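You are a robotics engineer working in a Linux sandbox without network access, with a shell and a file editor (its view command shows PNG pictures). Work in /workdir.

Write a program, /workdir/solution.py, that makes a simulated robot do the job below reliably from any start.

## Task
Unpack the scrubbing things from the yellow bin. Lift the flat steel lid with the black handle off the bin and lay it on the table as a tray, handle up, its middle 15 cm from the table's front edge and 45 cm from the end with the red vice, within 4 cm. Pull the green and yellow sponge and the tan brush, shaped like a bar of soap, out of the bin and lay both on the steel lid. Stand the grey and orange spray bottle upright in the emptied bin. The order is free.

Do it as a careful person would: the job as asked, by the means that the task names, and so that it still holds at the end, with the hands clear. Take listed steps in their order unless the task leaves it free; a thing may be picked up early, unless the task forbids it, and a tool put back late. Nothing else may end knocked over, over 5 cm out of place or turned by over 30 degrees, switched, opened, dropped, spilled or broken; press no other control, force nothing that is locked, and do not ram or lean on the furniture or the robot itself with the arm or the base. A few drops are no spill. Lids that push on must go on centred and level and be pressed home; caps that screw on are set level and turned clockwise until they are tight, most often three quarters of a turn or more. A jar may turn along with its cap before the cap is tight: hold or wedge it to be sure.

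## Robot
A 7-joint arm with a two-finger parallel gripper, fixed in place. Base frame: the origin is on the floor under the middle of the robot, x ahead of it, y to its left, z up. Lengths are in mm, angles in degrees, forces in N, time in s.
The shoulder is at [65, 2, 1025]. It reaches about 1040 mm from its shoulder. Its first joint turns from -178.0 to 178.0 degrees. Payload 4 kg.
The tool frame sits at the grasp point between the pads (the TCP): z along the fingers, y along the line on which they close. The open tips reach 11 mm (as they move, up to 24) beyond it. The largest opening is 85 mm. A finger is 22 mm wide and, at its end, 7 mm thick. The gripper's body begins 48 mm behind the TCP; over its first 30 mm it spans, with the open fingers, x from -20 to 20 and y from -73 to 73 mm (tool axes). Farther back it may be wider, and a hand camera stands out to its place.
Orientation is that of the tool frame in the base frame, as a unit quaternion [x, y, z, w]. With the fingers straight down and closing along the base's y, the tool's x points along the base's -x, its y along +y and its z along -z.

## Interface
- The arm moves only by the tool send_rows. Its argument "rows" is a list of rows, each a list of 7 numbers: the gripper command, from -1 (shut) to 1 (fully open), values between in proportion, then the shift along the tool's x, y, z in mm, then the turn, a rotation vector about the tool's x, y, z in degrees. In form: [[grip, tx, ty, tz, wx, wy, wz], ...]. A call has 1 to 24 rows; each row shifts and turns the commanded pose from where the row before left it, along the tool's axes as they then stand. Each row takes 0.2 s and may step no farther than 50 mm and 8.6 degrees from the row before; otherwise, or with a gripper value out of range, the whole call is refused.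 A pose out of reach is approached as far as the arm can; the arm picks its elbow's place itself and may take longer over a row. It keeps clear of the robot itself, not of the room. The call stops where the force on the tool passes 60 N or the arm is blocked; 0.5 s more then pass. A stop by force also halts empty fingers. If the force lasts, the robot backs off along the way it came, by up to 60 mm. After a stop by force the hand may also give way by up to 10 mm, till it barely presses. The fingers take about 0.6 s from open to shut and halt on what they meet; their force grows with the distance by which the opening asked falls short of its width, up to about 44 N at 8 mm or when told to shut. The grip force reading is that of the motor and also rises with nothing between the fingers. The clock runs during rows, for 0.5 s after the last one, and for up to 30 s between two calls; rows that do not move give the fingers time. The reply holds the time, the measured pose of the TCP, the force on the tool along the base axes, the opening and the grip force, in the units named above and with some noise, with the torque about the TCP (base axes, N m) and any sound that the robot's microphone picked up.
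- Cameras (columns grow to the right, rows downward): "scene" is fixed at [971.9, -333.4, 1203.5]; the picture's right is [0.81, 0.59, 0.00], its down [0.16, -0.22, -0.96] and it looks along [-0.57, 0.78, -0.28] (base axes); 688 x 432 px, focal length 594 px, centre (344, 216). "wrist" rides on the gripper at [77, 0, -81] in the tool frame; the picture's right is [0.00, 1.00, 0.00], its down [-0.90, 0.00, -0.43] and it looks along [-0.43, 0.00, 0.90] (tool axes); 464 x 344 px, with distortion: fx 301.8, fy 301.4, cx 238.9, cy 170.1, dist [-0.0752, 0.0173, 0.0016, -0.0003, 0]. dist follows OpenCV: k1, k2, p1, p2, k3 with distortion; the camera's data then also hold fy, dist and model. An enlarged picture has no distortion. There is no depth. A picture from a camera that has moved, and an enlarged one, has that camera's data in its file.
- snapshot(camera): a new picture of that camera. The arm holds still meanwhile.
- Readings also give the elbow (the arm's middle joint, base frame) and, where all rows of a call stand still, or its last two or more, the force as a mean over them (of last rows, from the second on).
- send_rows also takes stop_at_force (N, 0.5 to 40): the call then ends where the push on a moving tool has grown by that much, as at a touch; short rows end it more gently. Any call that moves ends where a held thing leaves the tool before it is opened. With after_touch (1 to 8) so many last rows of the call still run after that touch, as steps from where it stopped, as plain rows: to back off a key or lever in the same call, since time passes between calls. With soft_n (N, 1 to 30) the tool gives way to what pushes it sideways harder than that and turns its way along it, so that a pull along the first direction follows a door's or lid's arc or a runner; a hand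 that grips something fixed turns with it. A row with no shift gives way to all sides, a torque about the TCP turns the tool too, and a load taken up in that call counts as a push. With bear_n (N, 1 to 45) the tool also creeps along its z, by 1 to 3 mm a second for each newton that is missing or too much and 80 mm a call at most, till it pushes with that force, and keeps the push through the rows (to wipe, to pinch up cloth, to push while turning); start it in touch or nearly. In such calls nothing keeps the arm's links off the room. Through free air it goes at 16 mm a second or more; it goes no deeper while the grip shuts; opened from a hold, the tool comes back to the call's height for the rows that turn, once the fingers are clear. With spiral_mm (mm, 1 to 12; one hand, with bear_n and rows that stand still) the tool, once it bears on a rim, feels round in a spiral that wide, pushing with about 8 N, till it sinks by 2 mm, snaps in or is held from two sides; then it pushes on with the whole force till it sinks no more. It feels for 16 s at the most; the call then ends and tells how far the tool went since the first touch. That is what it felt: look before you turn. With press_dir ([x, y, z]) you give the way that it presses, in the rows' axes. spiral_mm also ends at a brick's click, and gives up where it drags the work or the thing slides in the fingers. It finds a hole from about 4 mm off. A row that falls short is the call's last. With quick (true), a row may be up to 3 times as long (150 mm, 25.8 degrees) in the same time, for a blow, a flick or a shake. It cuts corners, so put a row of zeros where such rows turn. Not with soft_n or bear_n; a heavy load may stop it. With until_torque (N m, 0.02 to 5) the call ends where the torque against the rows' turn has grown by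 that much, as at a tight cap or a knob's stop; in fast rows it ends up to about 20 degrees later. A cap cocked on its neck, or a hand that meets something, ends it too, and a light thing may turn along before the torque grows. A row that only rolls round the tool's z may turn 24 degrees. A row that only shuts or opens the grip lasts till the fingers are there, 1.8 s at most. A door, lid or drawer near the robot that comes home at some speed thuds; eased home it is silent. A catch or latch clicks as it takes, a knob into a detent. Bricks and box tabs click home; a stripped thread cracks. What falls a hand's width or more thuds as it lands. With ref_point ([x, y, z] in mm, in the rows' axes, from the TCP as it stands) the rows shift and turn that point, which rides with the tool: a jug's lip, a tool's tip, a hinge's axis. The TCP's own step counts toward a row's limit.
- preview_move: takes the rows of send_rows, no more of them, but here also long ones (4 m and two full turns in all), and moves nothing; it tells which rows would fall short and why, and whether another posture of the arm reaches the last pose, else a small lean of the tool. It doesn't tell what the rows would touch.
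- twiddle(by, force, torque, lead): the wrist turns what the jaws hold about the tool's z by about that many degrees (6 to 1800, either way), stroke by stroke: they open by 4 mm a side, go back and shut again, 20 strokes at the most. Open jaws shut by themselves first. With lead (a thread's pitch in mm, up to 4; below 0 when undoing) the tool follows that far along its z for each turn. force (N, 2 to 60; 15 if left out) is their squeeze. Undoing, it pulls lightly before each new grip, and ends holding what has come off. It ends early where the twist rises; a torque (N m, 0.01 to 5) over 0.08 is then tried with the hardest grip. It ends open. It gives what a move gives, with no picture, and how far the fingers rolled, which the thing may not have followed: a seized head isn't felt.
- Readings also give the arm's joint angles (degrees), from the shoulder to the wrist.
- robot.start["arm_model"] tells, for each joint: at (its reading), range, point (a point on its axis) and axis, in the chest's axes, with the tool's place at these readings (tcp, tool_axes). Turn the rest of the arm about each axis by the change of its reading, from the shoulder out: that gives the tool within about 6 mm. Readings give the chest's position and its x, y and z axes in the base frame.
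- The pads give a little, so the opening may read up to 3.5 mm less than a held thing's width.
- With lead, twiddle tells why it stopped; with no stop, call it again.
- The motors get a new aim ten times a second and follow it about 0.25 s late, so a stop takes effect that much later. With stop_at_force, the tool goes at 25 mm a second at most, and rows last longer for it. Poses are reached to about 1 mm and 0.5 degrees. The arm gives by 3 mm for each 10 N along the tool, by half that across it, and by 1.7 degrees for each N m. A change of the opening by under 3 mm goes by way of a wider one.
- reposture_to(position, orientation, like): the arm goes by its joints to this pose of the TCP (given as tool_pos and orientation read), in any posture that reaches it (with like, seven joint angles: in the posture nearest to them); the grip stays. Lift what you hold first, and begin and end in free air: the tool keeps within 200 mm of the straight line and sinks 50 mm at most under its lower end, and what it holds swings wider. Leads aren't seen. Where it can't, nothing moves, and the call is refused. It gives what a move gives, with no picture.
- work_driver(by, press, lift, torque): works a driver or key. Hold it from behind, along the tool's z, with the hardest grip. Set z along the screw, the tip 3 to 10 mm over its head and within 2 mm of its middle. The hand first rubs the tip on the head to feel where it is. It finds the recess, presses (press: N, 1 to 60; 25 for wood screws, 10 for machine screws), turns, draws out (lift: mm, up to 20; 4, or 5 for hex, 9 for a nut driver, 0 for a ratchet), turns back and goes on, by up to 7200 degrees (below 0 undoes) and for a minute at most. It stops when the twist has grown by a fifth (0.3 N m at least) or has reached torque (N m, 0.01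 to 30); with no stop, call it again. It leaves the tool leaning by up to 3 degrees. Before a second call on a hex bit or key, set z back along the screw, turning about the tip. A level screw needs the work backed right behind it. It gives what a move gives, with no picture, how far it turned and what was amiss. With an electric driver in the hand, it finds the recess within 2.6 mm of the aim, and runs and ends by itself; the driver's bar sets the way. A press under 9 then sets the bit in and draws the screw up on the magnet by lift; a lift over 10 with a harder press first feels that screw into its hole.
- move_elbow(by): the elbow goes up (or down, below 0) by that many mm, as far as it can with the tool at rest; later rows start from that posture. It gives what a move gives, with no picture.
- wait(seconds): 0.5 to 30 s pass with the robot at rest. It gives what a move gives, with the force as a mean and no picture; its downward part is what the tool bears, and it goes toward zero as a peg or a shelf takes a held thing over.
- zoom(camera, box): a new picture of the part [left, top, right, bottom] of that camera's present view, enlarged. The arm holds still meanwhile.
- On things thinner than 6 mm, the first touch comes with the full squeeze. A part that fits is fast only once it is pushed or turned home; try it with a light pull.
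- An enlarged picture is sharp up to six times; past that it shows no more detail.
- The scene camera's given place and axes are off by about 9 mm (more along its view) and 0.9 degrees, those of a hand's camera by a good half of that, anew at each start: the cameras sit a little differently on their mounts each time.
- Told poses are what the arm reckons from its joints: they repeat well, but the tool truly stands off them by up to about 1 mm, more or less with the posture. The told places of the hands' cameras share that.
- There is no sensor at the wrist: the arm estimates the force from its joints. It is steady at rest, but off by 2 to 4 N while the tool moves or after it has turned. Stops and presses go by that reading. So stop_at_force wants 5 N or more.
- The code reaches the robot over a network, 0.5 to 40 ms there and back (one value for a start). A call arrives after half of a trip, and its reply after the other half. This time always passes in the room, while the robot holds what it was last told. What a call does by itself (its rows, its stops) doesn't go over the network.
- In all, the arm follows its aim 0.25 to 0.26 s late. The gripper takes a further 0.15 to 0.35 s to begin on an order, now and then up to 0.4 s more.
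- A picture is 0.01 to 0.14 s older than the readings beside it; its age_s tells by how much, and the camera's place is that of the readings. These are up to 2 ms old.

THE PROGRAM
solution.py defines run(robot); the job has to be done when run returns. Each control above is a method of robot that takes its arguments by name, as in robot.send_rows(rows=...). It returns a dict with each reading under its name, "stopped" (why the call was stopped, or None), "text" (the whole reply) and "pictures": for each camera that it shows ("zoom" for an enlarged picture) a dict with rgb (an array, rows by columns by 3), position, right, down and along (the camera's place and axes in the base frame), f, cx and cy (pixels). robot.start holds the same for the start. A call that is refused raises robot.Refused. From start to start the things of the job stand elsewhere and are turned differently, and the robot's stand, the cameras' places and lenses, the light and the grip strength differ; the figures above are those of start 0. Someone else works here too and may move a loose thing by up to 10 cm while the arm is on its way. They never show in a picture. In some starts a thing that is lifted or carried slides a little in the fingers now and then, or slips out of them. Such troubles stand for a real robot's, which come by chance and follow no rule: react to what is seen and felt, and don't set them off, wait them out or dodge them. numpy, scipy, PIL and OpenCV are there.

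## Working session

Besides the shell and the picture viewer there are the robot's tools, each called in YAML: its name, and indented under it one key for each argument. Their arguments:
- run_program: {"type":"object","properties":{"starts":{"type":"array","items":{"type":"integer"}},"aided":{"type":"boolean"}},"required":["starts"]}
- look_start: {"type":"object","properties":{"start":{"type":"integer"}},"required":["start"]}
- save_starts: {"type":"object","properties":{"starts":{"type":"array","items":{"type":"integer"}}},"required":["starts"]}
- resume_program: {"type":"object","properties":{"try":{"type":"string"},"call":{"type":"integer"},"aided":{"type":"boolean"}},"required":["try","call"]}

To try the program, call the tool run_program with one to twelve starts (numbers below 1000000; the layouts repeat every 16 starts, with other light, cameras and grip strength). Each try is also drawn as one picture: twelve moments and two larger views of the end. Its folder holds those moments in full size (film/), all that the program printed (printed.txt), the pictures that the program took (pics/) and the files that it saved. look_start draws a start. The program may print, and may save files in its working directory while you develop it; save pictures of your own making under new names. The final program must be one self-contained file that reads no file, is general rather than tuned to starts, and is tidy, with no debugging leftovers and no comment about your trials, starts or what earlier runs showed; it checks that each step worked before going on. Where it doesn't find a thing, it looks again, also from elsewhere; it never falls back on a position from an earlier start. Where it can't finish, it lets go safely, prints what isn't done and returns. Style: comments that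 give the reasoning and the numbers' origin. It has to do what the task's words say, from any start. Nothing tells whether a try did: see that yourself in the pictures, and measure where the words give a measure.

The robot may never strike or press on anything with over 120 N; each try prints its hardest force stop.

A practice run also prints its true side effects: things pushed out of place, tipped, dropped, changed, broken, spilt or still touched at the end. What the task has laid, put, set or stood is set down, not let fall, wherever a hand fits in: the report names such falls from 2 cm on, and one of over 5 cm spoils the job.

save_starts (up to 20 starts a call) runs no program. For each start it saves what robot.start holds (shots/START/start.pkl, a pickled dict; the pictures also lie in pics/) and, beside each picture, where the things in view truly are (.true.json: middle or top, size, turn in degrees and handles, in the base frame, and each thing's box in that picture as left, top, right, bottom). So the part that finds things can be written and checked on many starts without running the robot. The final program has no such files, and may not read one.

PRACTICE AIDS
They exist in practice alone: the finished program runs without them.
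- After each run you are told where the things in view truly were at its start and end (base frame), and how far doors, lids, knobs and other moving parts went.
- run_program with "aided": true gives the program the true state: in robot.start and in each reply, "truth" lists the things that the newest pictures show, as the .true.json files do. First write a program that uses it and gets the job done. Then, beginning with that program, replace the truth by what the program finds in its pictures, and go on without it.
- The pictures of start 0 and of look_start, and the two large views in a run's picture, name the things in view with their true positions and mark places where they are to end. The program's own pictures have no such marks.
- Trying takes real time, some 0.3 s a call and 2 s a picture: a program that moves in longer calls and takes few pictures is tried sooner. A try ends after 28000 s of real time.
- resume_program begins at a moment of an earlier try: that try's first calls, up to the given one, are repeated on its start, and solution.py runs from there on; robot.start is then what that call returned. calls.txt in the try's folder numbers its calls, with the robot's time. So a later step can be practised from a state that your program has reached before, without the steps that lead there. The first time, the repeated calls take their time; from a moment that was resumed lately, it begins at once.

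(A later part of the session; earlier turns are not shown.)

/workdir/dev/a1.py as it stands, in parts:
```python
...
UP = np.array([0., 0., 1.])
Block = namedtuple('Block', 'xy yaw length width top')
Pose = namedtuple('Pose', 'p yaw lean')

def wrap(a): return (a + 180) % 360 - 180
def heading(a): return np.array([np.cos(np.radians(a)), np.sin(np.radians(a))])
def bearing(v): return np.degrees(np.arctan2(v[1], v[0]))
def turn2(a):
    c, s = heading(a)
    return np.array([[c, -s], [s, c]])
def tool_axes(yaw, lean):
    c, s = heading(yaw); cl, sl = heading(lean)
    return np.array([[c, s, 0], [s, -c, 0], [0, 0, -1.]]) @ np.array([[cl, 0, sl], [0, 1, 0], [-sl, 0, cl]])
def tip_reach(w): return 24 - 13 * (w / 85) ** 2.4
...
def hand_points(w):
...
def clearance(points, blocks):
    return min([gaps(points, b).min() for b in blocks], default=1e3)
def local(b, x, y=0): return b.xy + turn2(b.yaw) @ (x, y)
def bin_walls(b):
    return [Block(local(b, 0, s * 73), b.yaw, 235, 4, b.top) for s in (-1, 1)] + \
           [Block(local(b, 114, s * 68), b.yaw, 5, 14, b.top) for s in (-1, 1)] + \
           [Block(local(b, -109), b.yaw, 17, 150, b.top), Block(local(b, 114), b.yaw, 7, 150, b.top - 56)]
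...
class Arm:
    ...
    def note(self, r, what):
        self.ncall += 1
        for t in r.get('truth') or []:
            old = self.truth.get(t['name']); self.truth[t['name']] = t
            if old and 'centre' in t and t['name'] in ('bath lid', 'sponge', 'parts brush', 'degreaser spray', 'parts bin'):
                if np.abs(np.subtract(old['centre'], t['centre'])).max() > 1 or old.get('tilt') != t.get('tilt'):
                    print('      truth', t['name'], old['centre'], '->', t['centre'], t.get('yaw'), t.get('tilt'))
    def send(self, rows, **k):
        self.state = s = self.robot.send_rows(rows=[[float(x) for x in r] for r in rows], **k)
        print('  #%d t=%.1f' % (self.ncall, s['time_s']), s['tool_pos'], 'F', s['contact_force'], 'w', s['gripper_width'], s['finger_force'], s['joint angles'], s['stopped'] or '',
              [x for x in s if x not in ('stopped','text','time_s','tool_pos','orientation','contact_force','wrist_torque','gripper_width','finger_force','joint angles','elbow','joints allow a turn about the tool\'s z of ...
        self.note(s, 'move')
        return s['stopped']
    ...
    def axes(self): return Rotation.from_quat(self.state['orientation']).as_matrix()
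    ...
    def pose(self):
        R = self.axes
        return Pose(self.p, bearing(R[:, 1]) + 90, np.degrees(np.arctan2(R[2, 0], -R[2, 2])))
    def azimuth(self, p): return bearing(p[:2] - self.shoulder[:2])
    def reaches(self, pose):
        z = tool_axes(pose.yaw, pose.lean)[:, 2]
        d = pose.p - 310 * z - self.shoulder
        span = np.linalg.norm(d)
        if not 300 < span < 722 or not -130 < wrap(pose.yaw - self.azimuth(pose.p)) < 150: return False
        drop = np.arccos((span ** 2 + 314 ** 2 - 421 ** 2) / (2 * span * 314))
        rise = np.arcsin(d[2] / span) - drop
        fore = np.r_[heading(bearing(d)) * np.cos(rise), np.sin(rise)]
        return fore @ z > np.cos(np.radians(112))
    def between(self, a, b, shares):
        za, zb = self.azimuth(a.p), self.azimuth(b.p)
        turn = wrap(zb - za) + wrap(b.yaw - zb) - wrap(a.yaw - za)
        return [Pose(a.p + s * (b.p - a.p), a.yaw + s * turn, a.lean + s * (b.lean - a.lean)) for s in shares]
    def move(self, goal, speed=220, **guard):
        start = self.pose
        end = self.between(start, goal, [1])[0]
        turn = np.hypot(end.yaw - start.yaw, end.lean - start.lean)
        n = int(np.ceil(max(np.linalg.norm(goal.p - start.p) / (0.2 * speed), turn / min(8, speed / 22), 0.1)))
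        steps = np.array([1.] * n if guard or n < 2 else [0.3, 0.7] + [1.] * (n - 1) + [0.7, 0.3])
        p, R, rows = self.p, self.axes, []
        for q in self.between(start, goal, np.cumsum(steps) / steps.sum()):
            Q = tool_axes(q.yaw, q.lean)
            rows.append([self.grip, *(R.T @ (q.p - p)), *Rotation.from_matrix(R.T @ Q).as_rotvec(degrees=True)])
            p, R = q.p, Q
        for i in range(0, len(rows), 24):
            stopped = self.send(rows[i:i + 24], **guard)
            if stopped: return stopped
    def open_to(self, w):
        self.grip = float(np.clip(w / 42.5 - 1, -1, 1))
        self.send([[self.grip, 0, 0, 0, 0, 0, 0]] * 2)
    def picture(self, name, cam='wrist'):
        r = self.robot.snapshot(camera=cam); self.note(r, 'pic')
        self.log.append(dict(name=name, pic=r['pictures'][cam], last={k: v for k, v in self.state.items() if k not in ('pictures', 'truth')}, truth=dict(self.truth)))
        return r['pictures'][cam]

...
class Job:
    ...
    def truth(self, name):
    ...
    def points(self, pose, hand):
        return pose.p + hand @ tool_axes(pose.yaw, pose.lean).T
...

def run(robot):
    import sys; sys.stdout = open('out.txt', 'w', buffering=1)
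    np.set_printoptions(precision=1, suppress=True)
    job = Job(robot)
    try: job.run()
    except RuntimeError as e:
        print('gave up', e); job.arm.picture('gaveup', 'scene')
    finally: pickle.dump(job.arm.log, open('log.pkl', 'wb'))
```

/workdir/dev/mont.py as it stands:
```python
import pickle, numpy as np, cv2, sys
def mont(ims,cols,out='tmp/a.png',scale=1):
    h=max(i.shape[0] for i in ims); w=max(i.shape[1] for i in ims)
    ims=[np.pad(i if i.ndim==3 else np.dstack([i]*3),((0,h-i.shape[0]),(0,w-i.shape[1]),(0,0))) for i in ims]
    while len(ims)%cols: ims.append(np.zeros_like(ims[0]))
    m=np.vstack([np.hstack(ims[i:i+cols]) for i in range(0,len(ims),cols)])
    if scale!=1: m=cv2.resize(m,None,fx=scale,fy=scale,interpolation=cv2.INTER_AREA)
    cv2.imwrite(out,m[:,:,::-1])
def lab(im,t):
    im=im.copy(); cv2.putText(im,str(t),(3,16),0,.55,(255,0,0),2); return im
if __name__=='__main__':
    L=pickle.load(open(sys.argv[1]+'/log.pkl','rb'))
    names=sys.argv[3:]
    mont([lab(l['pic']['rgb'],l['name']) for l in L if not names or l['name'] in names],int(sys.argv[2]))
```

```bash
cd /workdir; f(){ sed 's/ \[[-0-9., ]*\] \( *\[.mean force.\]\)\?\( *\)$//; s/the commanded pose.*//' | cut -c1-200; }; grep -A14 "brush grasp 42" runs/008_start1/out.txt | f; echo; grep -A32 "bottle grasp 0.0 80.6" runs/008_start2/out.txt | f; echo;  grep -A16 "bottle grasp" runs/008_start5/out.txt | f; grep -h -A4 "sponge grasp" runs/008_start[345]/out.txt | grep "#" | f | head -12
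```

```text
brush grasp 42.2 2.8 Pose(p=array([351.7, 497.4, 800.3]), yaw=43.0, lean=0) place (np.float64(0.022222222222222223), np.float64(13.583260304096749), Pose(p=array([109. , 703.3, 799.3]), yaw=405.0, lea
  #36 t=62.2 [352.1, 497.2, 939.1] F [-2.1, -0.6, -1.2] w 84.8 0.0
  #37 t=63.5 [352.0, 497.2, 938.7] F [-2.2, 0.0, -0.9] w 49.6 0.1
  #39 t=69.4 [351.1, 498.3, 818.7] F [3.4, 1.3, 1.6] w 49.6 0.0 [48.6, 50.7, -21.3, 74.9, 19.3, 57.7, -30.0] stopped in row 7: the force on the tool changed by as much as was asked; 
      truth parts brush [348.0, 494.0, 781.0] -> [328.0, 517.0, 781.0] -137.0 0
  #40 t=71.2 [351.7, 497.8, 939.1] F [0.0, 1.2, -1.5] w 49.6 0.0
SETBACK brush touched
  #43 t=73.2 [352.1, 497.4, 1000.5] F [0.0, 0.3, -0.6] w 49.6 0.0
  #44 t=75.2 [284.2, 414.1, 1109.0] F [1.7, 1.1, -0.6] w 49.6 0.0
  #45 t=76.7 [284.1, 414.5, 1108.8] F [2.3, 0.9, -0.7] w 85.3 0.0
brush grasp 48.9 -1.8 Pose(p=array([331.7, 520.4, 800.3]), yaw=43.0, lean=0) place (np.float64(0.022222222222222223), np.float64(13.583260304096749), Pose(p=array([109. , 703.3, 799.3]), yaw=405.0, le
  #47 t=80.0 [331.2, 520.0, 938.5] F [2.7, 1.0, 0.7] w 85.3 0.1
  #48 t=81.3 [331.3, 520.0, 939.1] F [1.7, 0.5, 0.5] w 50.4 0.1
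  #50 t=85.2 [331.9, 520.3, 866.6] F [-0.1, 0.1, -0.3] w 50.4 0.1 [51.4, 48.7, -22.1, 69.1, 17.8, 65.4, -31.0] stopped in row 5: the force on the tool changed by as much as was asked; 
  #51 t=86.7 [330.6, 520.8, 939.4] F [-0.1, 0.5, -1.5] w 50.4 0.1

bottle grasp 0.0 80.6 Pose(p=array([589. , 272.4, 972. ]), yaw=5.0, lean=0) place (np.float64(0.9), np.float64(80.55864564968381), Pose(p=array([441.7, 347.4, 976. ]), yaw=41.0, lean=0), Block(xy=arra
  #74 t=144.4 [589.6, 270.9, 1026.9] F [-0.9, 1.4, 1.1] w 84.7 0.1
  #75 t=145.7 [589.5, 270.8, 1026.9] F [-1.4, 1.5, 1.3] w 69.9 0.0
  #77 t=148.5 [589.6, 273.0, 971.5] F [1.2, 0.0, 0.2] w 69.9 0.0
  #78 t=150.1 [589.5, 272.8, 972.0] F [0.8, -0.1, -0.3] w 23.9 37.8
  #79 t=152.4 [589.3, 272.2, 1027.6] F [1.0, 0.5, -1.6] w 0.0 30.2 [28.0, 41.9, 2.6, 48.2, -2.0, 90.0, -21.0] stopped in row 7: the held thing left the tool; 
      truth degreaser spray [596.0, 273.0, 872.0] -> [599.0, 275.0, 872.0] -175.0 0
SETBACK bottle stopped in row 7: the held thing left the tool; 
  #82 t=153.3 [589.4, 272.3, 1027.5] F [1.0, 0.4, -1.6] w 0.0 30.7
  #83 t=155.7 [411.1, 319.5, 1108.8] F [0.7, 1.8, -1.5] w 0.0 30.3
  #84 t=157.6 [410.9, 319.5, 1108.6] F [1.0, 2.1, -1.9] w 85.1 0.0
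  #86 t=159.9 [481.6, 214.4, 1061.7] F [-1.0, 3.7, -2.0] w 85.1 0.1
bottle grasp 0.0 80.8 Pose(p=array([592. , 274.4, 972. ]), yaw=5.0, lean=0) place (np.float64(0.9), np.float64(80.55864564968381), Pose(p=array([441.7, 347.4, 976. ]), yaw=41.0, lean=0), Block(xy=arra
  #88 t=162.6 [592.2, 275.3, 1025.9] F [0.3, 0.1, -1.1] w 85.1 0.1
  #89 t=163.8 [592.1, 275.3, 1025.8] F [0.1, 0.1, -1.2] w 69.9 0.1
  #91 t=166.5 [592.2, 275.0, 972.5] F [0.5, 0.9, 1.0] w 69.9 0.0
  #92 t=168.3 [592.5, 274.7, 972.4] F [0.7, 0.1, 0.9] w 23.9 38.2
  #93 t=170.2 [592.1, 274.6, 1026.7] F [0.4, 0.4, -5.2] w 23.9 38.0
      truth degreaser spray [599.0, 275.0, 872.0] -> [598.0, 275.0, 901.0] -175.0 0
  #95 t=172.4 [583.7, 270.1, 1125.9] F [0.9, -0.4, -4.2] w 23.9 37.7
      truth degreaser spray [598.0, 275.0, 901.0] -> [589.0, 270.0, 1000.0] -175.0 1
  #96 t=174.7 [441.8, 347.9, 1127.1] F [0.6, -0.3, -4.6] w 23.9 37.6
      truth degreaser spray [589.0, 270.0, 1000.0] -> [447.0, 351.0, 1001.0] -139.0 1
  #97 t=177.2 [441.7, 347.1, 1002.6] F [0.5, -1.1, 7.1] w 23.9 37.8
      truth degreaser spray [447.0, 351.0, 1001.0] -> [446.0, 350.0, 877.0] -139.0 1
  #98 t=178.3 [441.9, 347.1, 1002.7] F [0.2, -1.0, -2.4] w 23.9 37.7 [36.1, 30.7, -10.2, 73.6, 5.3, 76.2, -4.9] stopped in row 3: the force on the tool changed by as much as was asked; 
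set down off by [ 0.2 -0.3 26.7]
  #99 t=179.9 [442.1, 347.1, 1002.9] F [0.1, -0.7, 0.2] w 69.9 0.0
      truth degreaser spray [446.0, 350.0, 877.0] -> [446.0, 349.0, 876.0] -139.0 0
  #100 t=181.7 [441.3, 347.0, 1057.0] F [-1.6, 0.4, -1.2] w 69.9 0.1
  #101 t=183.8 [359.2, 273.0, 1157.8] F [-2.5, 2.3, -1.0] w 69.9 0.1
  #102 t=185.2 [359.5, 272.7, 1157.2] F [-2.1, 2.4, -1.3] w 85.1 0.1
goal [191. 658.]

bottle grasp 4.0 239.7 Pose(p=array([792.1,  94. , 972. ]), yaw=352.0, lean=20) place (np.float64(0.825), np.float64(77.94655057474837), Pose(p=array([492.7, 352.6, 976. ]), yaw=-41.0, lean=20), Block
  #73 t=136.1 [791.9, 93.6, 1026.9] F [1.0, -0.9, 0.2] w 85.1 0.0
  #74 t=137.6 [791.7, 93.7, 1027.3] F [2.0, -1.2, -0.6] w 70.4 0.0
  #76 t=140.6 [791.6, 94.5, 971.5] F [-0.7, 1.5, 0.7] w 70.4 0.0
  #77 t=142.1 [792.2, 93.6, 972.0] F [-2.4, 0.9, -0.6] w 23.9 42.7
  #78 t=144.0 [792.0, 93.9, 1025.9] F [-1.3, 1.3, -6.7] w 23.9 42.6
      truth degreaser spray [799.0, 93.0, 872.0] -> [799.0, 93.0, 926.0] 172.0 0
  #80 t=148.4 [492.3, 352.1, 1128.3] F [-0.6, 1.5, -4.5] w 23.9 42.6
      truth degreaser spray [799.0, 93.0, 927.0] -> [497.0, 347.0, 1017.0] 139.0 1
  #81 t=151.0 [492.1, 352.0, 995.1] F [-0.8, 1.3, -6.2] w 23.9 42.6
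      truth degreaser spray [497.0, 347.0, 1017.0] -> [497.0, 347.0, 884.0] 139.0 1
  #82 t=152.5 [493.6, 352.2, 987.7] F [0.4, 0.3, -2.0] w 23.9 42.7 [66.6, 38.2, 32.1, 70.4, 0.5, 73.1, -82.1] stopped in row 5: the force on the tool changed by as much as was asked; 
      truth degreaser spray [497.0, 347.0, 884.0] -> [498.0, 347.0, 877.0] 139.0 1
set down off by [ 0.9 -0.4 11.7]
  #83 t=154.0 [492.6, 351.9, 987.6] F [0.2, 0.4, 0.5] w 70.8 0.1
      truth degreaser spray [498.0, 347.0, 877.0] -> [499.0, 346.0, 876.0] 139.0 0
  #84 t=155.7 [492.7, 352.1, 1043.0] F [-0.2, -0.5, 1.0] w 70.8 0.0
  #53 t=102.2 [503.7, 440.0, 935.4] F [1.8, 1.2, 1.1] w 85.2 0.1
  #54 t=103.5 [503.9, 439.6, 935.3] F [1.8, 0.5, 1.3] w 70.3 0.2
  #56 t=109.6 [504.1, 438.4, 794.2] F [-1.2, -0.5, -0.5] w 70.3 0.0
  #57 t=111.6 [504.5, 438.5, 796.2] F [-1.9, 0.2, -0.2] w 58.8 0.2
  #52 t=94.5 [495.4, 367.4, 935.5] F [-1.3, 1.8, -0.9] w 84.7 0.1
  #53 t=95.8 [495.4, 367.3, 935.4] F [-1.2, 1.6, -0.9] w 69.9 0.0
  #55 t=102.0 [496.3, 367.0, 793.7] F [1.4, -2.2, 2.9] w 69.9 0.0
  #56 t=103.9 [496.7, 367.4, 796.0] F [0.7, -1.3, 3.4] w 47.1 6.1
  #52 t=98.2 [541.5, 328.6, 937.3] F [-2.3, 0.1, 2.1] w 85.1 0.0
  #53 t=99.5 [540.5, 329.6, 938.5] F [-1.8, 0.1, 0.5] w 70.4 0.1
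  #55 t=105.7 [541.3, 329.4, 796.2] F [1.3, -0.5, 0.7] w 70.4 0.0
  #56 t=107.0 [541.8, 329.7, 798.7] F [-0.5, -1.6, 3.8] w 46.7 6.3
```

```bash
cd /workdir; cat > dev/p1.py <<'EOF'
import pickle, glob, sys, itertools, time
import numpy as np, cv2
from scipy.optimize import least_squares
from scipy.spatial.transform import Rotation
sys.path.insert(0,'/workdir/dev')
from mont import mont, lab
from a1 import *
np.set_printoptions(precision=2,suppress=True,linewidth=200)
class Picture:
    def __init__(s,c,fix=np.zeros(6)):
        s.rgb=c['rgb']; s.p0=np.array(c['position'],float); s.R0=np.array([c['right'],c['down'],c['along']],float).T
        s.K=np.array([[c['f'],0,c['cx']],[0,c.get('fy',c['f']),c['cy']],[0,0,1.]]); s.dist=np.array(c.get('dist',np.zeros(5)),float)
        s.mount(fix)
    def mount(s,fix):
        s.p=s.p0+s.R0@fix[:3]; s.R=s.R0@Rotation.from_rotvec(fix[3:],degrees=True).as_matrix()
    def project(s,P):
        q=(P-s.p)@s.R; z=np.maximum(q[...,2],1e-3); x,y=np.clip(q[...,0]/z,-1.5,1.5),np.clip(q[...,1]/z,-1.5,1.5)
        k1,k2,p1,p2,k3=s.dist; r=x*x+y*y; g=1+r*(k1+r*(k2+r*k3))
        return np.stack([s.K[0,0]*(x*g+2*p1*x*y+p2*(r+2*x*x))+s.K[0,2],s.K[1,1]*(y*g+p1*(r+2*y*y)+2*p2*x*y)+s.K[1,2]],-1)
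    def sight(s,px):
        n=cv2.undistortPoints(np.array(px,float).reshape(-1,1,2),s.K,s.dist).reshape(-1,2)
        n=np.c_[n,np.ones(len(n))]; return n/np.linalg.norm(n,axis=1,keepdims=True)
def free_mask():
    m=np.full((344,464),255,'u1'); m[215:,:160]=0; m[215:,325:]=0; return m
def calibrate(pics):
    sift=cv2.SIFT_create(contrastThreshold=0.02); feats=[]
    for p in pics:
        g=cv2.cvtColor(p.rgb,cv2.COLOR_RGB2GRAY)
        k,d=sift.detectAndCompute(g,free_mask())
        feats.append((p.sight(np.array([q.pt for q in k])-0.25),d))
    pairs=[]
    for i,j in itertools.combinations(range(len(pics)),2):
        m=[a for a,b in cv2.BFMatcher().knnMatch(feats[i][1],feats[j][1],k=2) if a.distance<0.75*b.distance]
        if m: pairs.append([i,j,feats[i][0][[a.queryIdx for a in m]],feats[j][0][[a.trainIdx for a in m]]])
    def miss(fix):
        for p in pics: p.mount(fix)
        out=[]
        for i,j,a,b in pairs:
            A,B=a@pics[i].R.T,b@pics[j].R.T; t=pics[j].p-pics[i].p
            na,nb=np.cross(t,A),np.cross(t,B)
            out.append(300*(na*B).sum(1)/np.sqrt((na**2).sum(1)+(nb**2).sum(1)))
        return np.concatenate(out)
    fix=np.zeros(6); sig=np.array([5,5,5,.5,.5,.5])
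    for sc in (4,1.5,0.5):
        keep=np.abs(miss(fix))<4*sc
        r=least_squares(lambda f:np.r_[miss(f)[keep],f/sig*0.4],fix,loss='cauchy',f_scale=sc); fix=r.x
    e=miss(fix); cov=np.linalg.inv(r.jac.T@r.jac)*0.3**2
    return fix,(np.abs(e)<1).sum(),np.median(np.abs(e[np.abs(e)<1])),np.sqrt(np.diag(cov))
def edge_points(pic,P,N,reach):
    s=np.arange(-reach,reach+.1,0.5)
    T=np.cross(UP,N)
    Q=P[:,None,None]+s[None,:,None,None]*N[:,None,None]+np.array([-2,0,2])[None,None,:,None]*T[:,None,None]
    px=pic.project(Q).astype('f4')
    v=cv2.remap(pic.rgb.astype('f4'),px.reshape(len(P),-1,2),None,cv2.INTER_LINEAR).reshape(len(P),len(s),3,3).mean(2)
    g=np.linalg.norm(v[:,4:]-v[:,:-4],axis=2); k=g.argmax(1)
    c=pic.project(P); ok=(c[:,0]>4)&(c[:,0]<459)&(c[:,1]>4)&(c[:,1]<339); ci=np.clip(c.astype(int),0,[463,343]); ok&=free_mask()[ci[:,1],ci[:,0]]>0
    ok&=(g.max(1)>8)&(k>0)&(k<g.shape[1]-1)
    return pic.project(P+s[k+2,None]*N)[ok],ok
def lid_model(x):
    a=np.arange(-125,126,6.); b=np.arange(-78,79,6.)
    P=np.vstack([np.c_[a,a*0+84],np.c_[a,a*0-84],np.c_[b*0+131,b],np.c_[b*0-131,b]])
    N=np.vstack([[(0,1)]*len(a),[(0,-1)]*len(a),[(1,0)]*len(b),[(-1,0)]*len(b)])
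    R=turn2(x[3]); return np.c_[P@R.T+x[:2],np.full(len(P),x[2])],np.c_[N@R.T,np.zeros(len(N))]
def fit_lid(pics,x,fix,free):
    y=np.r_[x,fix]; sig=np.array([5,5,5,.5,.5,.5])
    for reach in (10,6,3):
        for p in pics: p.mount(y[4:])
        obs=[edge_points(p,*lid_model(y),reach) for p in pics]; obs=[(p.sight(o[0]),o[1]) for p,o in zip(pics,obs)]
        def res(v):
            v=np.r_[v,y[len(v):]]; P,N=lid_model(v); out=[]
            for p,(d,ok) in zip(pics,obs):
                p.mount(v[4:]); D=d@p.R.T; Q=p.p+D*((v[2]-p.p[2])/D[:,2])[:,None]
                out.append(((Q-P[ok])*N[ok]).sum(1))
            return np.r_[np.concatenate(out),v[4:]/sig*free]
        r=least_squares(res,y[:10 if free else 4],loss='cauchy',f_scale=reach/6); y[:len(r.x)]=r.x
    return y,np.median(np.abs(r.fun))
if __name__=='__main__':
  for f in sorted(glob.glob('runs/00[78]_*/log.pkl')):
    L=pickle.load(open(f,'rb')); t=L[0]['truth']['bath lid']; x=np.array([*t['centre'][:2],888,t['yaw']])
    pics=[Picture(l['pic']) for l in L[:7]]
    t0=time.time(); fix,n,e,sd=calibrate(pics)
    print(f,'sift',fix,n,round(e,2),sd,round(time.time()-t0,1))
    y,e=fit_lid(pics[:4],x,fix,0); print('   lid err with sift',y[:4]-x,round(e,2))
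    y,e=fit_lid(pics[:4],x,np.zeros(6),1); print('   lid err own cal  ',y[:4]-x,round(e,2),y[4:])
EOF
python3 dev/p1.py
```

```text
runs/007_start0/log.pkl sift [-1.3  -3.1  -1.48 -0.49  0.12 -0.07] 145 0.2 [0.1  0.46 0.64 0.04 0.01 0.04] 0.5
   lid err with sift [ 0.79 -1.17 -1.49 -0.04] 0.5
   lid err own cal   [-0.47 -1.24  2.03 -0.13] 0.41 [-7.32 -0.53 -5.43 -0.3   0.77  0.02]
runs/008_start1/log.pkl sift [ 5.31 -2.49 -0.12 -0.32 -0.01 -0.06] 126 0.2 [0.41 0.2  0.64 0.02 0.03 0.03] 0.6
   lid err with sift [ 1.81  0.38  1.64 -0.4 ] 0.82
   lid err own cal   [ 1.52  0.12  3.8  -1.04] 0.47 [ 6.02 -4.8  -3.6  -0.73 -0.21  0.54]
runs/008_start2/log.pkl sift [-1.16  5.77 -6.22 -0.01 -0.17  0.26] 173 0.26 [0.69 0.64 0.84 0.06 0.07 0.06] 0.5
   lid err with sift [-0.96 -1.43  0.82  0.2 ] 0.43
   lid err own cal   [-1.24 -1.46  2.83  0.56] 0.45 [-6.09  0.43 -9.68 -0.76  0.48  0.08]
runs/008_start3/log.pkl sift [-0.18  1.86 -1.3  -0.36 -0.26  0.29] 184 0.21 [0.12 0.15 1.06 0.02 0.02 0.05] 0.5
   lid err with sift [ 0.77 -0.62 -0.07  0.1 ] 0.4
   lid err own cal   [ 0.86 -0.61  3.46 -0.87] 0.28 [-1.84  0.03 -5.74 -0.67 -0.17  1.26]
runs/008_start4/log.pkl sift [ 4.44 -3.5  -0.23 -0.36 -1.08 -0.32] 150 0.25 [0.46 0.39 0.65 0.04 0.05 0.04] 0.6
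   lid err with sift [ 0.91 -0.99 -0.39 -0.06] 0.54
   lid err own cal   [ 0.26 -0.35  4.84  1.77] 0.45 [-2.26 -8.83 -6.16 -1.14 -0.09 -2.17]
runs/008_start5/log.pkl sift [-12.41  -2.53   8.21   0.02   0.39   0.13] 58 0.31 [0.96 0.6  0.96 0.05 0.06 0.09] 0.4
   lid err with sift [ 0.46  2.32  1.48 -0.19] 0.46
   lid err own cal   [ 0.67  2.17  5.08 -2.11] 0.27 [-11.03  -4.34   3.47  -0.25  -0.03   1.99]
runs/008_start6/log.pkl sift [-3.17  7.62 14.38 -0.32  0.68 -0.12] 47 0.27 [0.12 0.65 0.72 0.06 0.03 0.06] 0.4
   lid err with sift [ -3.74   0.18 -10.82  -0.12] 0.57
   lid err own cal   [-1.23 -1.14  3.28  0.99] 0.39 [ 2.72  4.29 -2.7  -0.95  0.23 -1.06]
```

```bash
cd /workdir; sed -n '44,50p' runs/008_start1/calls.txt; python3 - <<'EOF'
s=open('dev/a1.py').read()
s=s[:s.index('def run(robot)')]+'''
def run(robot):
    import sys; sys.stdout = open('out.txt', 'w', buffering=1)
    np.set_printoptions(precision=1, suppress=True)
    job = Job(robot); arm = job.arm
    arm.picture('a')
    c = job.truth('bin')
    for name, dy, push, yaw in (('brush', 0, 1, 90), ('brush', -45, 1, 90), ('brush', 0, 3, 90), ('sponge', 20, 0, 90), ('sponge', -15, 3, 90)):
        b = job.truth(name); q = turn2(c.yaw).T @ (b.xy - c.xy); print(name, 'local', q, 'to', dy)
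        to = local(c, q[0] if name == 'brush' else q[0] - 10, dy)
        g = Pose(np.r_[b.xy, b.top + 24], c.yaw + yaw, 0)
        print('gap', clearance(job.points(g, hand_points(0)), bin_walls(c)))
        arm.move(g._replace(p=np.r_[b.xy, 950])); arm.open_to(0)
        arm.move(g._replace(p=g.p + 12 * UP), 100)
        arm.move(g._replace(p=g.p - 10 * UP), 15, stop_at_force=5)
        z = arm.p[2] - push
        arm.move(g._replace(p=np.r_[b.xy, z]), 15)
        arm.move(g._replace(p=np.r_[to, z]), 25)
        arm.move(g._replace(p=np.r_[to, 950]), 120)
        arm.picture(name)
        b = job.truth(name); print('   now', turn2(c.yaw).T @ (b.xy - c.xy), wrap(b.yaw - c.yaw), 'bin', job.truth('bin').xy - c.xy)
    pickle.dump(arm.log, open('log.pkl', 'wb'))
'''
open('solution.py','w').write(s)
EOF
```

```text
44 75.2 s send_rows
45 76.7 s send_rows
46 76.7 s snapshot
47 80.0 s send_rows
48 81.3 s send_rows
49 81.3 s snapshot
50 85.2 s send_rows
```

resume_program:
  try: "008_start1"
  call: 45
  aided: true

```text
start 1: the program ran to its end; ended at 139 s after 41 calls; force stops 0; side effects: none; picture: runs/009_start1/film.png
truly, at the start (base frame, mm): bath lid middle [318.0, 466.0, 901.0], turned -137.0 degrees; table front strip top [445.0, 304.0, 760.0], turned -45.0 degrees; degreaser spray middle [562.0, 306.0, 872.0], turned 11.0 degrees; degreaser spray trigger middle [532.0, 300.0, 940.0], turned to -0.0 degrees (shut 0.0, open 20.0); parts bin middle [307.0, 456.0, 822.0], turned -47.0 degrees; hollow-ended pulley middle [593.0, 451.0, 790.0], turned to 0.0 degrees (shut 0.0, open 360.0); brushed motor middle [498.0, 525.0, 779.0], turned 136.0 degrees; five-way motor plug middle [585.0, 421.0, 764.0], turned 32.0 degrees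; motor lead middle [609.0, 405.0, 766.0]; ferrite-lead round stepper motor middle [594.0, 452.0, 770.0], turned -46.0 degrees; pinion middle [652.0, 399.0, 790.0], turned to -0.0 degrees (shut 0.0, open 360.0)
truly, at the end (base frame, mm): bath lid middle [155.0, 623.0, 776.0], turned 135.0 degrees; table front strip top [445.0, 304.0, 760.0], turned -45.0 degrees; sponge middle [285.0, 451.0, 780.0]; parts brush middle [333.0, 533.0, 781.0], turned -142.0 degrees; degreaser spray middle [562.0, 306.0, 872.0], turned 11.0 degrees; motor bin top [310.0, 475.0, 764.0], turned -51.0 degrees; parts bin middle [310.0, 475.0, 822.0], turned -51.0 degrees; brushed motor middle [498.0, 525.0, 779.0], turned 136.0 degrees; degreaser spray trigger middle [532.0, 300.0, 940.0], turned to -0.0 degrees (shut 0.0, open 20.0); rubber stamp middle [275.0, 743.0, 794.0], turned -45.0 degrees; brass gear middle [566.0, 601.0, 818.0], turned to 0.0 degrees (shut 0.0, open 360.0); hollow-ended pulley middle [593.0, 451.0, 790.0], turned to 0.0 degrees (shut 0.0, open 360.0); motor lead middle [582.0, 529.0, 771.0]; ferrite-lead round stepper motor middle [594.0, 452.0, 770.0], turned -46.0 degrees; motor lead middle [612.0, 479.0, 771.0]; motor lead middle [609.0, 405.0, 766.0]
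truly, parts that move: degreaser spray trigger turns from 0 (shut) to 20 (open) degrees: -0 at the start, -0 to -0 on the way, -0 at the end; hollow-ended pulley turns from 0 (shut) to 360 (open) degrees: 0 at the start, 0 to 0 on the way, 0 at the end; pinion turns from 0 (shut) to 360 (open) degrees: -0 at the start, -0 to -0 on the way, -0 at the end; brass gear turns from 0 (shut) to 360 (open) degrees: 0 at the start, 0 to 0 on the way, 0 at the end; large flanged pulley turns from 0 (shut) to 360 (open) degrees: 0 at the start, 0 to 0 on the way, 0 at the end; motor shaft turns from 0 (shut) to 360 (open) degrees: 0 at the start, 0 to 0 on the way, 0 at the end; motor bell turns from 0 (shut) to 360 (open) degrees: 0.1 at the start, 0.1 to 0.1 on the way, 0.1 at the end
```

```bash
cd /workdir; d=$(ls -d runs/* | tail -1); sed 's/ \[[-0-9., ]*\] \( *\[.mean force.\]\)\?\( *\)$//; s/the force on the tool.*//' $d/out.txt | grep -v "9[45][0-9]\.[0-9]\] F" | cut -c1-160; cat $d/printed.txt | tail
```

```text
brush local [-57.  -30.3] to 0
gap -7.339672302185033
  #4 t=84.6 [327.2, 516.3, 834.5] F [1.1, 1.2, 0.4] w 0.0 24.9
  #5 t=86.3 [327.9, 517.1, 826.2] F [-0.2, -0.4, -1.0] w 0.0 24.7 [59.3, 48.6, -6.3, 74.2, 6.0, 56.9, -113.8] stopped in row 6: 
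  #6 t=87.0 [327.7, 516.0, 826.0] F [-0.4, -1.6, 1.2] w 0.0 25.3
  #7 t=89.3 [348.9, 494.4, 824.7] F [1.0, -0.7, -0.3] w 0.0 25.3
      truth sponge [275.0, 426.0, 780.0] -> [276.0, 428.0, 780.0] None None
      truth parts brush [328.0, 518.0, 781.0] -> [330.0, 519.0, 781.0] -138.0 0
      truth parts bin [308.0, 457.0, 822.0] -> [310.0, 458.0, 822.0] -48.0 0
   now [-59.8 -30.4] -1.0 bin [3. 2.]
brush local [-59.8 -30.4] to -45
gap -7.553698487844988
  #12 t=95.6 [329.7, 519.7, 833.6] F [0.3, -1.7, -0.8] w 0.0 25.0
  #13 t=97.1 [330.3, 519.1, 825.5] F [-0.2, 1.7, 2.2] w 0.0 25.0 [59.0, 49.2, -6.4, 72.8, 5.5, 58.0, -113.2] stopped in row 5: 
  #14 t=97.8 [330.3, 519.5, 825.6] F [-0.6, -0.4, 4.4] w 0.0 24.5
  #15 t=99.5 [319.6, 529.5, 823.5] F [-1.0, 0.8, 0.4] w 0.0 25.6
   now [-62.6 -30.5] -1.0 bin [4. 4.]
brush local [-62.6 -30.5] to 0
gap -7.913735944541685
  #20 t=106.0 [331.6, 520.5, 833.4] F [-0.2, 0.5, 1.0] w 0.0 25.0
  #21 t=107.4 [332.8, 521.4, 828.1] F [-1.2, -1.2, 1.2] w 0.0 24.7 [59.1, 49.5, -6.1, 71.7, 5.4, 58.9, -113.0] stopped in row 5: 
  #22 t=108.9 [330.9, 520.0, 824.8] F [-0.7, 1.0, -0.1] w 0.0 24.6
  #23 t=111.4 [353.5, 499.3, 825.3] F [-2.6, 0.6, -2.1] w 0.0 25.2
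      truth sponge [278.0, 431.0, 780.0] -> [280.0, 432.0, 780.0] None None
      truth parts brush [332.0, 522.0, 781.0] -> [335.0, 523.0, 781.0] -139.0 0
      truth parts bin [312.0, 461.0, 822.0] -> [314.0, 462.0, 822.0] -49.0 0
   now [-66.2 -29.9] -2.0 bin [7. 6.]
sponge local [36.1 -0.9] to 20
gap 19.650089905012347
  #28 t=118.7 [280.2, 432.2, 832.1] F [0.8, 1.6, -0.3] w 0.0 24.4
  #29 t=121.0 [280.4, 432.7, 816.1] F [-0.3, -1.9, 3.1] w 0.0 20.9 [58.9, 39.6, -6.1, 96.1, 5.5, 44.8, -114.7] stopped in row 8: 
  #30 t=121.7 [280.3, 432.1, 816.4] F [0.2, -0.7, 2.5] w 0.0 21.3
  #31 t=123.8 [299.5, 423.3, 816.3] F [-2.2, 0.1, 1.5] w 0.0 20.7
      truth sponge [280.0, 432.0, 780.0] -> [297.0, 425.0, 780.0] None None
      truth sponge [297.0, 425.0, 780.0] -> [299.0, 423.0, 780.0] None None
   now [28.4 18.7] 88.3670492605118 bin [7. 6.]
sponge local [28.4 18.7] to -15
gap 27.743052258403065
  #36 t=130.1 [299.2, 423.4, 832.4] F [0.0, 0.5, 1.6] w 0.0 25.2
  #37 t=132.2 [299.4, 423.2, 812.8] F [0.0, -1.0, 4.1] w 0.0 21.3
  #38 t=133.7 [299.4, 423.0, 810.6] F [-0.6, -1.7, 4.5] w 0.0 21.2
  #39 t=136.4 [285.4, 452.1, 809.6] F [0.9, -3.4, 5.0] w 0.0 21.1
      truth sponge [300.0, 423.0, 780.0] -> [288.0, 448.0, 780.0] None None
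      truth parts brush [335.0, 523.0, 781.0] -> [333.0, 533.0, 781.0] -142.0 0
      truth parts bin [314.0, 462.0, 822.0] -> [310.0, 475.0, 822.0] -51.0 0
      truth sponge [288.0, 448.0, 780.0] -> [285.0, 451.0, 780.0] None None
   now [ 19.5 -11.3] 87.46222749209335 bin [ 3. 19.]
```

```bash
cd /workdir; python3 - <<'EOF'
s=open('dev/a1.py').read()
s=s.replace("Pose = namedtuple('Pose', 'p yaw lean')","Pose = namedtuple('Pose', 'p yaw lean roll', defaults=(0,))")
s=s.replace("""def tool_axes(yaw, lean):
    c, s = heading(yaw); cl, sl = heading(lean)
    return np.array([[c, s, 0], [s, -c, 0], [0, 0, -1.]]) @ np.array([[cl, 0, sl], [0, 1, 0], [-sl, 0, cl]])""","""def tool_axes(yaw, lean, roll=0):
    return Rotation.from_euler('ZXY', [yaw, 180 + roll, lean], degrees=True).as_matrix()""")
s=s.replace("""        return Pose(self.p, bearing(R[:, 1]) + 90, np.degrees(np.arctan2(R[2, 0], -R[2, 2])))""","""        y, r, l = Rotation.from_matrix(R @ np.diag([1, -1, -1])).as_euler('ZXY', degrees=True)
        return Pose(self.p, y, -l, r)""")
s=s.replace("a.lean + s * (b.lean - a.lean)) for","a.lean + s * (b.lean - a.lean), a.roll + s * (b.roll - a.roll)) for")
s=s.replace("tool_axes(pose.yaw, pose.lean)","tool_axes(*pose[1:])").replace("tool_axes(q.yaw, q.lean)","tool_axes(*q[1:])")
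s=s.replace("turn = np.hypot(end.yaw - start.yaw, end.lean - start.lean)","turn = np.abs(np.subtract(end[1:], start[1:])).sum()")
s=s[:s.index('def run(robot)')]+'''
def run(robot):
    import sys; sys.stdout = open('out.txt', 'w', buffering=1)
    np.set_printoptions(precision=1, suppress=True)
    job = Job(robot); arm = job.arm
    arm.picture('a')
    for name, dy, push, yaw in (('brush', 0, 1, 90), ('brush', -47, 0, 90), ('brush', 0, 2, 90), ('brush', -30, -1, 90)):
        c = job.truth('bin')
        b = job.truth(name); q = turn2(c.yaw).T @ (b.xy - c.xy); print(name, 'local', q, 'to', dy)
        to = local(c, q[0], dy)
        o = []
        for lean in (-10, 0, 10):
            for roll in (-20, -15, -10, 0, 10, 15, 20):
                R = tool_axes(c.yaw + yaw, lean, roll)
                g = Pose(np.r_[b.xy, b.top + 7 * abs(np.sin(np.radians(roll))) + 11 * abs(np.sin(np.radians(lean)))] - 24 * R[:, 2], c.yaw + yaw, lean, roll)
                gap = min(clearance(job.points(g, hand_points(0)) + np.r_[d, 0], bin_walls(c)) for d in (0 * to, to - b.xy))
                o.append((min(gap, 8) - abs(lean) / 20 - abs(roll) / 20, gap, g))
        _, gap, g = max(o, key=lambda k: k[0]); print('gap', gap, g)
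        arm.move(g._replace(p=g.p + 130 * UP)); arm.open_to(0)
        arm.move(g._replace(p=g.p + 12 * UP), 100)
        arm.move(g._replace(p=g.p - 10 * UP), 15, stop_at_force=5)
        z = arm.p[2] - push
        if push >= 0:
            arm.move(g._replace(p=np.r_[g.p[:2], z]), 15)
            arm.move(g._replace(p=np.r_[g.p[:2] + to - b.xy, z]), 25)
        else:
            arm.move(g._replace(p=np.r_[g.p[:2] + to - b.xy, arm.p[2]]), 15, bear_n=4, press_dir=[float(x) for x in -arm.axes[2]])
        arm.move(arm.pose._replace(p=arm.p + 130 * UP), 120)
        arm.picture(name)
        b = job.truth(name); print('   now', turn2(c.yaw).T @ (b.xy - c.xy), wrap(b.yaw - c.yaw), 'bin', job.truth('bin').xy - c.xy)
    pickle.dump(arm.log, open('log.pkl', 'wb'))
'''
open('solution.py','w').write(s)
import numpy as np
exec(s)
R=tool_axes(30,20,10); print(np.abs(tool_axes(0,20)-np.array([[.94,0,.342],[0,-1,0],[.342,0,-.94]])).max(), Rotation.from_matrix(R @ np.diag([1, -1, -1])).as_euler('ZXY', degrees=True))
EOF
```

```text
0.0003073792140916298 [ 30.  10. -20.]
```

resume_program:
  try: "008_start1"
  call: 45
  aided: true

```text
start 1: the program ran to its end; ended at 129 s after 32 calls; force stops 0; side effects: none; picture: runs/010_start1/film.png
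truly, at the start (base frame, mm): bath lid middle [318.0, 466.0, 901.0], turned -137.0 degrees; table front strip top [445.0, 304.0, 760.0], turned -45.0 degrees; degreaser spray middle [562.0, 306.0, 872.0], turned 11.0 degrees; degreaser spray trigger middle [532.0, 300.0, 940.0], turned to -0.0 degrees (shut 0.0, open 20.0); parts bin middle [307.0, 456.0, 822.0], turned -47.0 degrees; hollow-ended pulley middle [593.0, 451.0, 790.0], turned to 0.0 degrees (shut 0.0, open 360.0); brushed motor middle [498.0, 525.0, 779.0], turned 136.0 degrees; five-way motor plug middle [585.0, 421.0, 764.0], turned 32.0 degrees; motor lead middle [609.0, 405.0, 766.0]; ferrite-lead round stepper motor middle [594.0, 452.0, 770.0], turned -46.0 degrees; pinion middle [652.0, 399.0, 790.0], turned to -0.0 degrees (shut 0.0, open 360.0)
truly, at the end (base frame, mm): bath lid middle [155.0, 622.0, 776.0], turned 135.0 degrees; table front strip top [445.0, 304.0, 760.0], turned -45.0 degrees; sponge middle [274.0, 426.0, 780.0]; parts brush middle [326.0, 516.0, 781.0], turned -138.0 degrees; degreaser spray middle [562.0, 306.0, 872.0], turned 11.0 degrees; motor bin top [307.0, 456.0, 764.0], turned -47.0 degrees; parts bin middle [307.0, 456.0, 822.0], turned -47.0 degrees; phase wire middle [450.0, 564.0, 767.0]; motor bell middle [464.0, 605.0, 774.0], turned to 0.1 degrees (shut 0.0, open 360.0); brushless motor middle [475.0, 592.0, 775.0], turned -138.0 degrees; brushed motor middle [498.0, 525.0, 779.0], turned 136.0 degrees; six-pin plug middle [500.0, 587.0, 764.0], turned 16.0 degrees; motor lead middle [495.0, 605.0, 764.0]; large flanged pulley middle [525.0, 641.0, 814.0], turned to 0.0 degrees (shut 0.0, open 360.0); rubber stamp middle [275.0, 743.0, 794.0], turned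 -45.0 degrees; brass gear middle [566.0, 601.0, 818.0], turned to 0.0 degrees (shut 0.0, open 360.0)
truly, parts that move: degreaser spray trigger turns from 0 (shut) to 20 (open) degrees: -0 at the start, -0 to -0 on the way, -0 at the end; hollow-ended pulley turns from 0 (shut) to 360 (open) degrees: 0 at the start, 0 to 0 on the way, 0 at the end; pinion turns from 0 (shut) to 360 (open) degrees: -0 at the start, -0 to -0 on the way, -0 at the end; motor bell turns from 0 (shut) to 360 (open) degrees: 0.1 at the start, 0.1 to 0.1 on the way, 0.1 at the end; large flanged pulley turns from 0 (shut) to 360 (open) degrees: 0 at the start, 0 to 0 on the way, 0 at the end; brass gear turns from 0 (shut) to 360 (open) degrees: 0 at the start, 0 to 0 on the way, 0 at the end
```

```bash
cd /workdir; d=$(ls -d runs/* | tail -1); sed 's/ \[[-0-9., ]*\] \( *\[.mean force.\]\)\?\( *\)$//; s/the force on the tool.*//' $d/out.txt | grep -v "9[45][0-9]\.[0-9]\] F" | cut -c1-160; cat $d/printed.txt | tail
```

```text
brush local [-57.  -30.3] to 0
gap 12.541128090513439 Pose(p=array([323.5, 512.8, 823. ]), yaw=-47.0, lean=0, roll=15)
  #4 t=85.8 [323.1, 513.4, 834.7] F [2.7, -0.4, 0.2] w 0.0 25.5
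  #5 t=87.8 [323.7, 512.9, 821.9] F [-0.4, 1.4, -0.2] w 0.0 25.1 [64.9, 41.4, -1.4, 93.0, 12.7, 32.4, -122.8] stopped in row 8: 
  #6 t=88.5 [323.9, 512.6, 822.0] F [0.1, 0.4, 1.4] w 0.0 24.9
  #7 t=90.8 [343.0, 491.8, 821.9] F [-2.4, 0.0, 3.8] w 0.0 24.7
      truth parts brush [328.0, 518.0, 781.0] -> [347.0, 497.0, 781.0] -137.0 0
   now [-56.5  -2. ] 0.0 bin [0. 0.]
brush local [-56.5  -2. ] to -47
gap 8.183949645368056 Pose(p=array([345.4, 488.8, 824.6]), yaw=-47.0, lean=-10, roll=15)
  #12 t=98.0 [344.4, 489.1, 835.9] F [-0.1, 1.0, 0.7] w 0.0 24.9
  #13 t=99.9 [346.7, 489.1, 823.5] F [-2.7, 0.6, 1.4] w 0.0 25.4 [49.4, 39.8, -10.4, 98.6, 1.0, 25.0, -103.0] stopped in row 7: 
  #14 t=100.7 [344.8, 488.5, 823.7] F [-1.7, 0.2, -1.3] w 0.0 24.8
  #15 t=103.6 [315.0, 521.7, 823.6] F [-1.4, -1.1, -0.8] w 0.0 25.0
      truth parts brush [347.0, 496.0, 781.0] -> [341.0, 502.0, 781.0] -138.0 0
   now [-56.2 -10.5] -1.0 bin [0. 0.]
brush local [-56.2 -10.5] to 0
gap 12.741797705908063 Pose(p=array([336.5, 497.8, 823. ]), yaw=-47.0, lean=0, roll=15)
  #20 t=110.8 [336.9, 497.2, 834.6] F [-1.8, 0.7, -0.1] w 0.0 24.8
  #21 t=112.8 [336.8, 497.9, 822.0] F [0.5, -1.8, -0.1] w 0.0 24.8 [64.3, 40.4, 0.8, 95.2, 9.9, 30.5, -118.7] stopped in row 8: 
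  #22 t=113.5 [336.8, 497.8, 822.0] F [0.4, -1.2, 2.0] w 0.0 25.0
  #23 t=115.2 [343.3, 491.4, 822.0] F [-0.7, 0.0, 7.5] w 0.0 24.8
      truth parts brush [341.0, 502.0, 781.0] -> [347.0, 496.0, 781.0] -138.0 0
      truth parts brush [347.0, 496.0, 781.0] -> [347.0, 493.0, 781.0] -138.0 0
   now [-54.5   0.2] -1.0 bin [0. 0.]
brush local [-54.5   0.2] to -30
gap 12.541128090513439 Pose(p=array([342.5, 488.8, 823. ]), yaw=-47.0, lean=0, roll=15)
  #28 t=121.6 [342.9, 488.9, 834.5] F [0.4, 0.0, 0.0] w 0.0 24.7
  #29 t=123.6 [342.7, 488.5, 822.2] F [-0.3, -1.0, -0.2] w 0.0 24.9 [63.5, 39.9, 1.5, 96.3, 8.3, 29.8, -116.2] stopped in row 7: 
  #30 t=126.3 [322.6, 511.2, 822.0] F [0.4, -1.9, 4.7] w 0.0 25.5
      truth parts brush [347.0, 493.0, 781.0] -> [327.0, 516.0, 781.0] -138.0 0
   now [-54.8 -30.9] -1.0 bin [0. 0.]
```

```bash
cd /workdir; python3 - <<'EOF'
import sys; sys.path.insert(0,'/workdir/dev')
from mont import *
ims=[]
for s in range(1,7):
    L=pickle.load(open(f'/workdir/runs/008_start{s}/log.pkl','rb'))
    for n in ('edge0','end0','look_bin','look_bottle','look_tray'):
        l=[l for l in L if l['name']==n][-1 if n=='look_tray' else 0]
        ims.append(lab(l['pic']['rgb'],n+str(s)))
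mont(ims,5,'/workdir/tmp/b.png',0.62)
EOF
```

```text
(no output)
```

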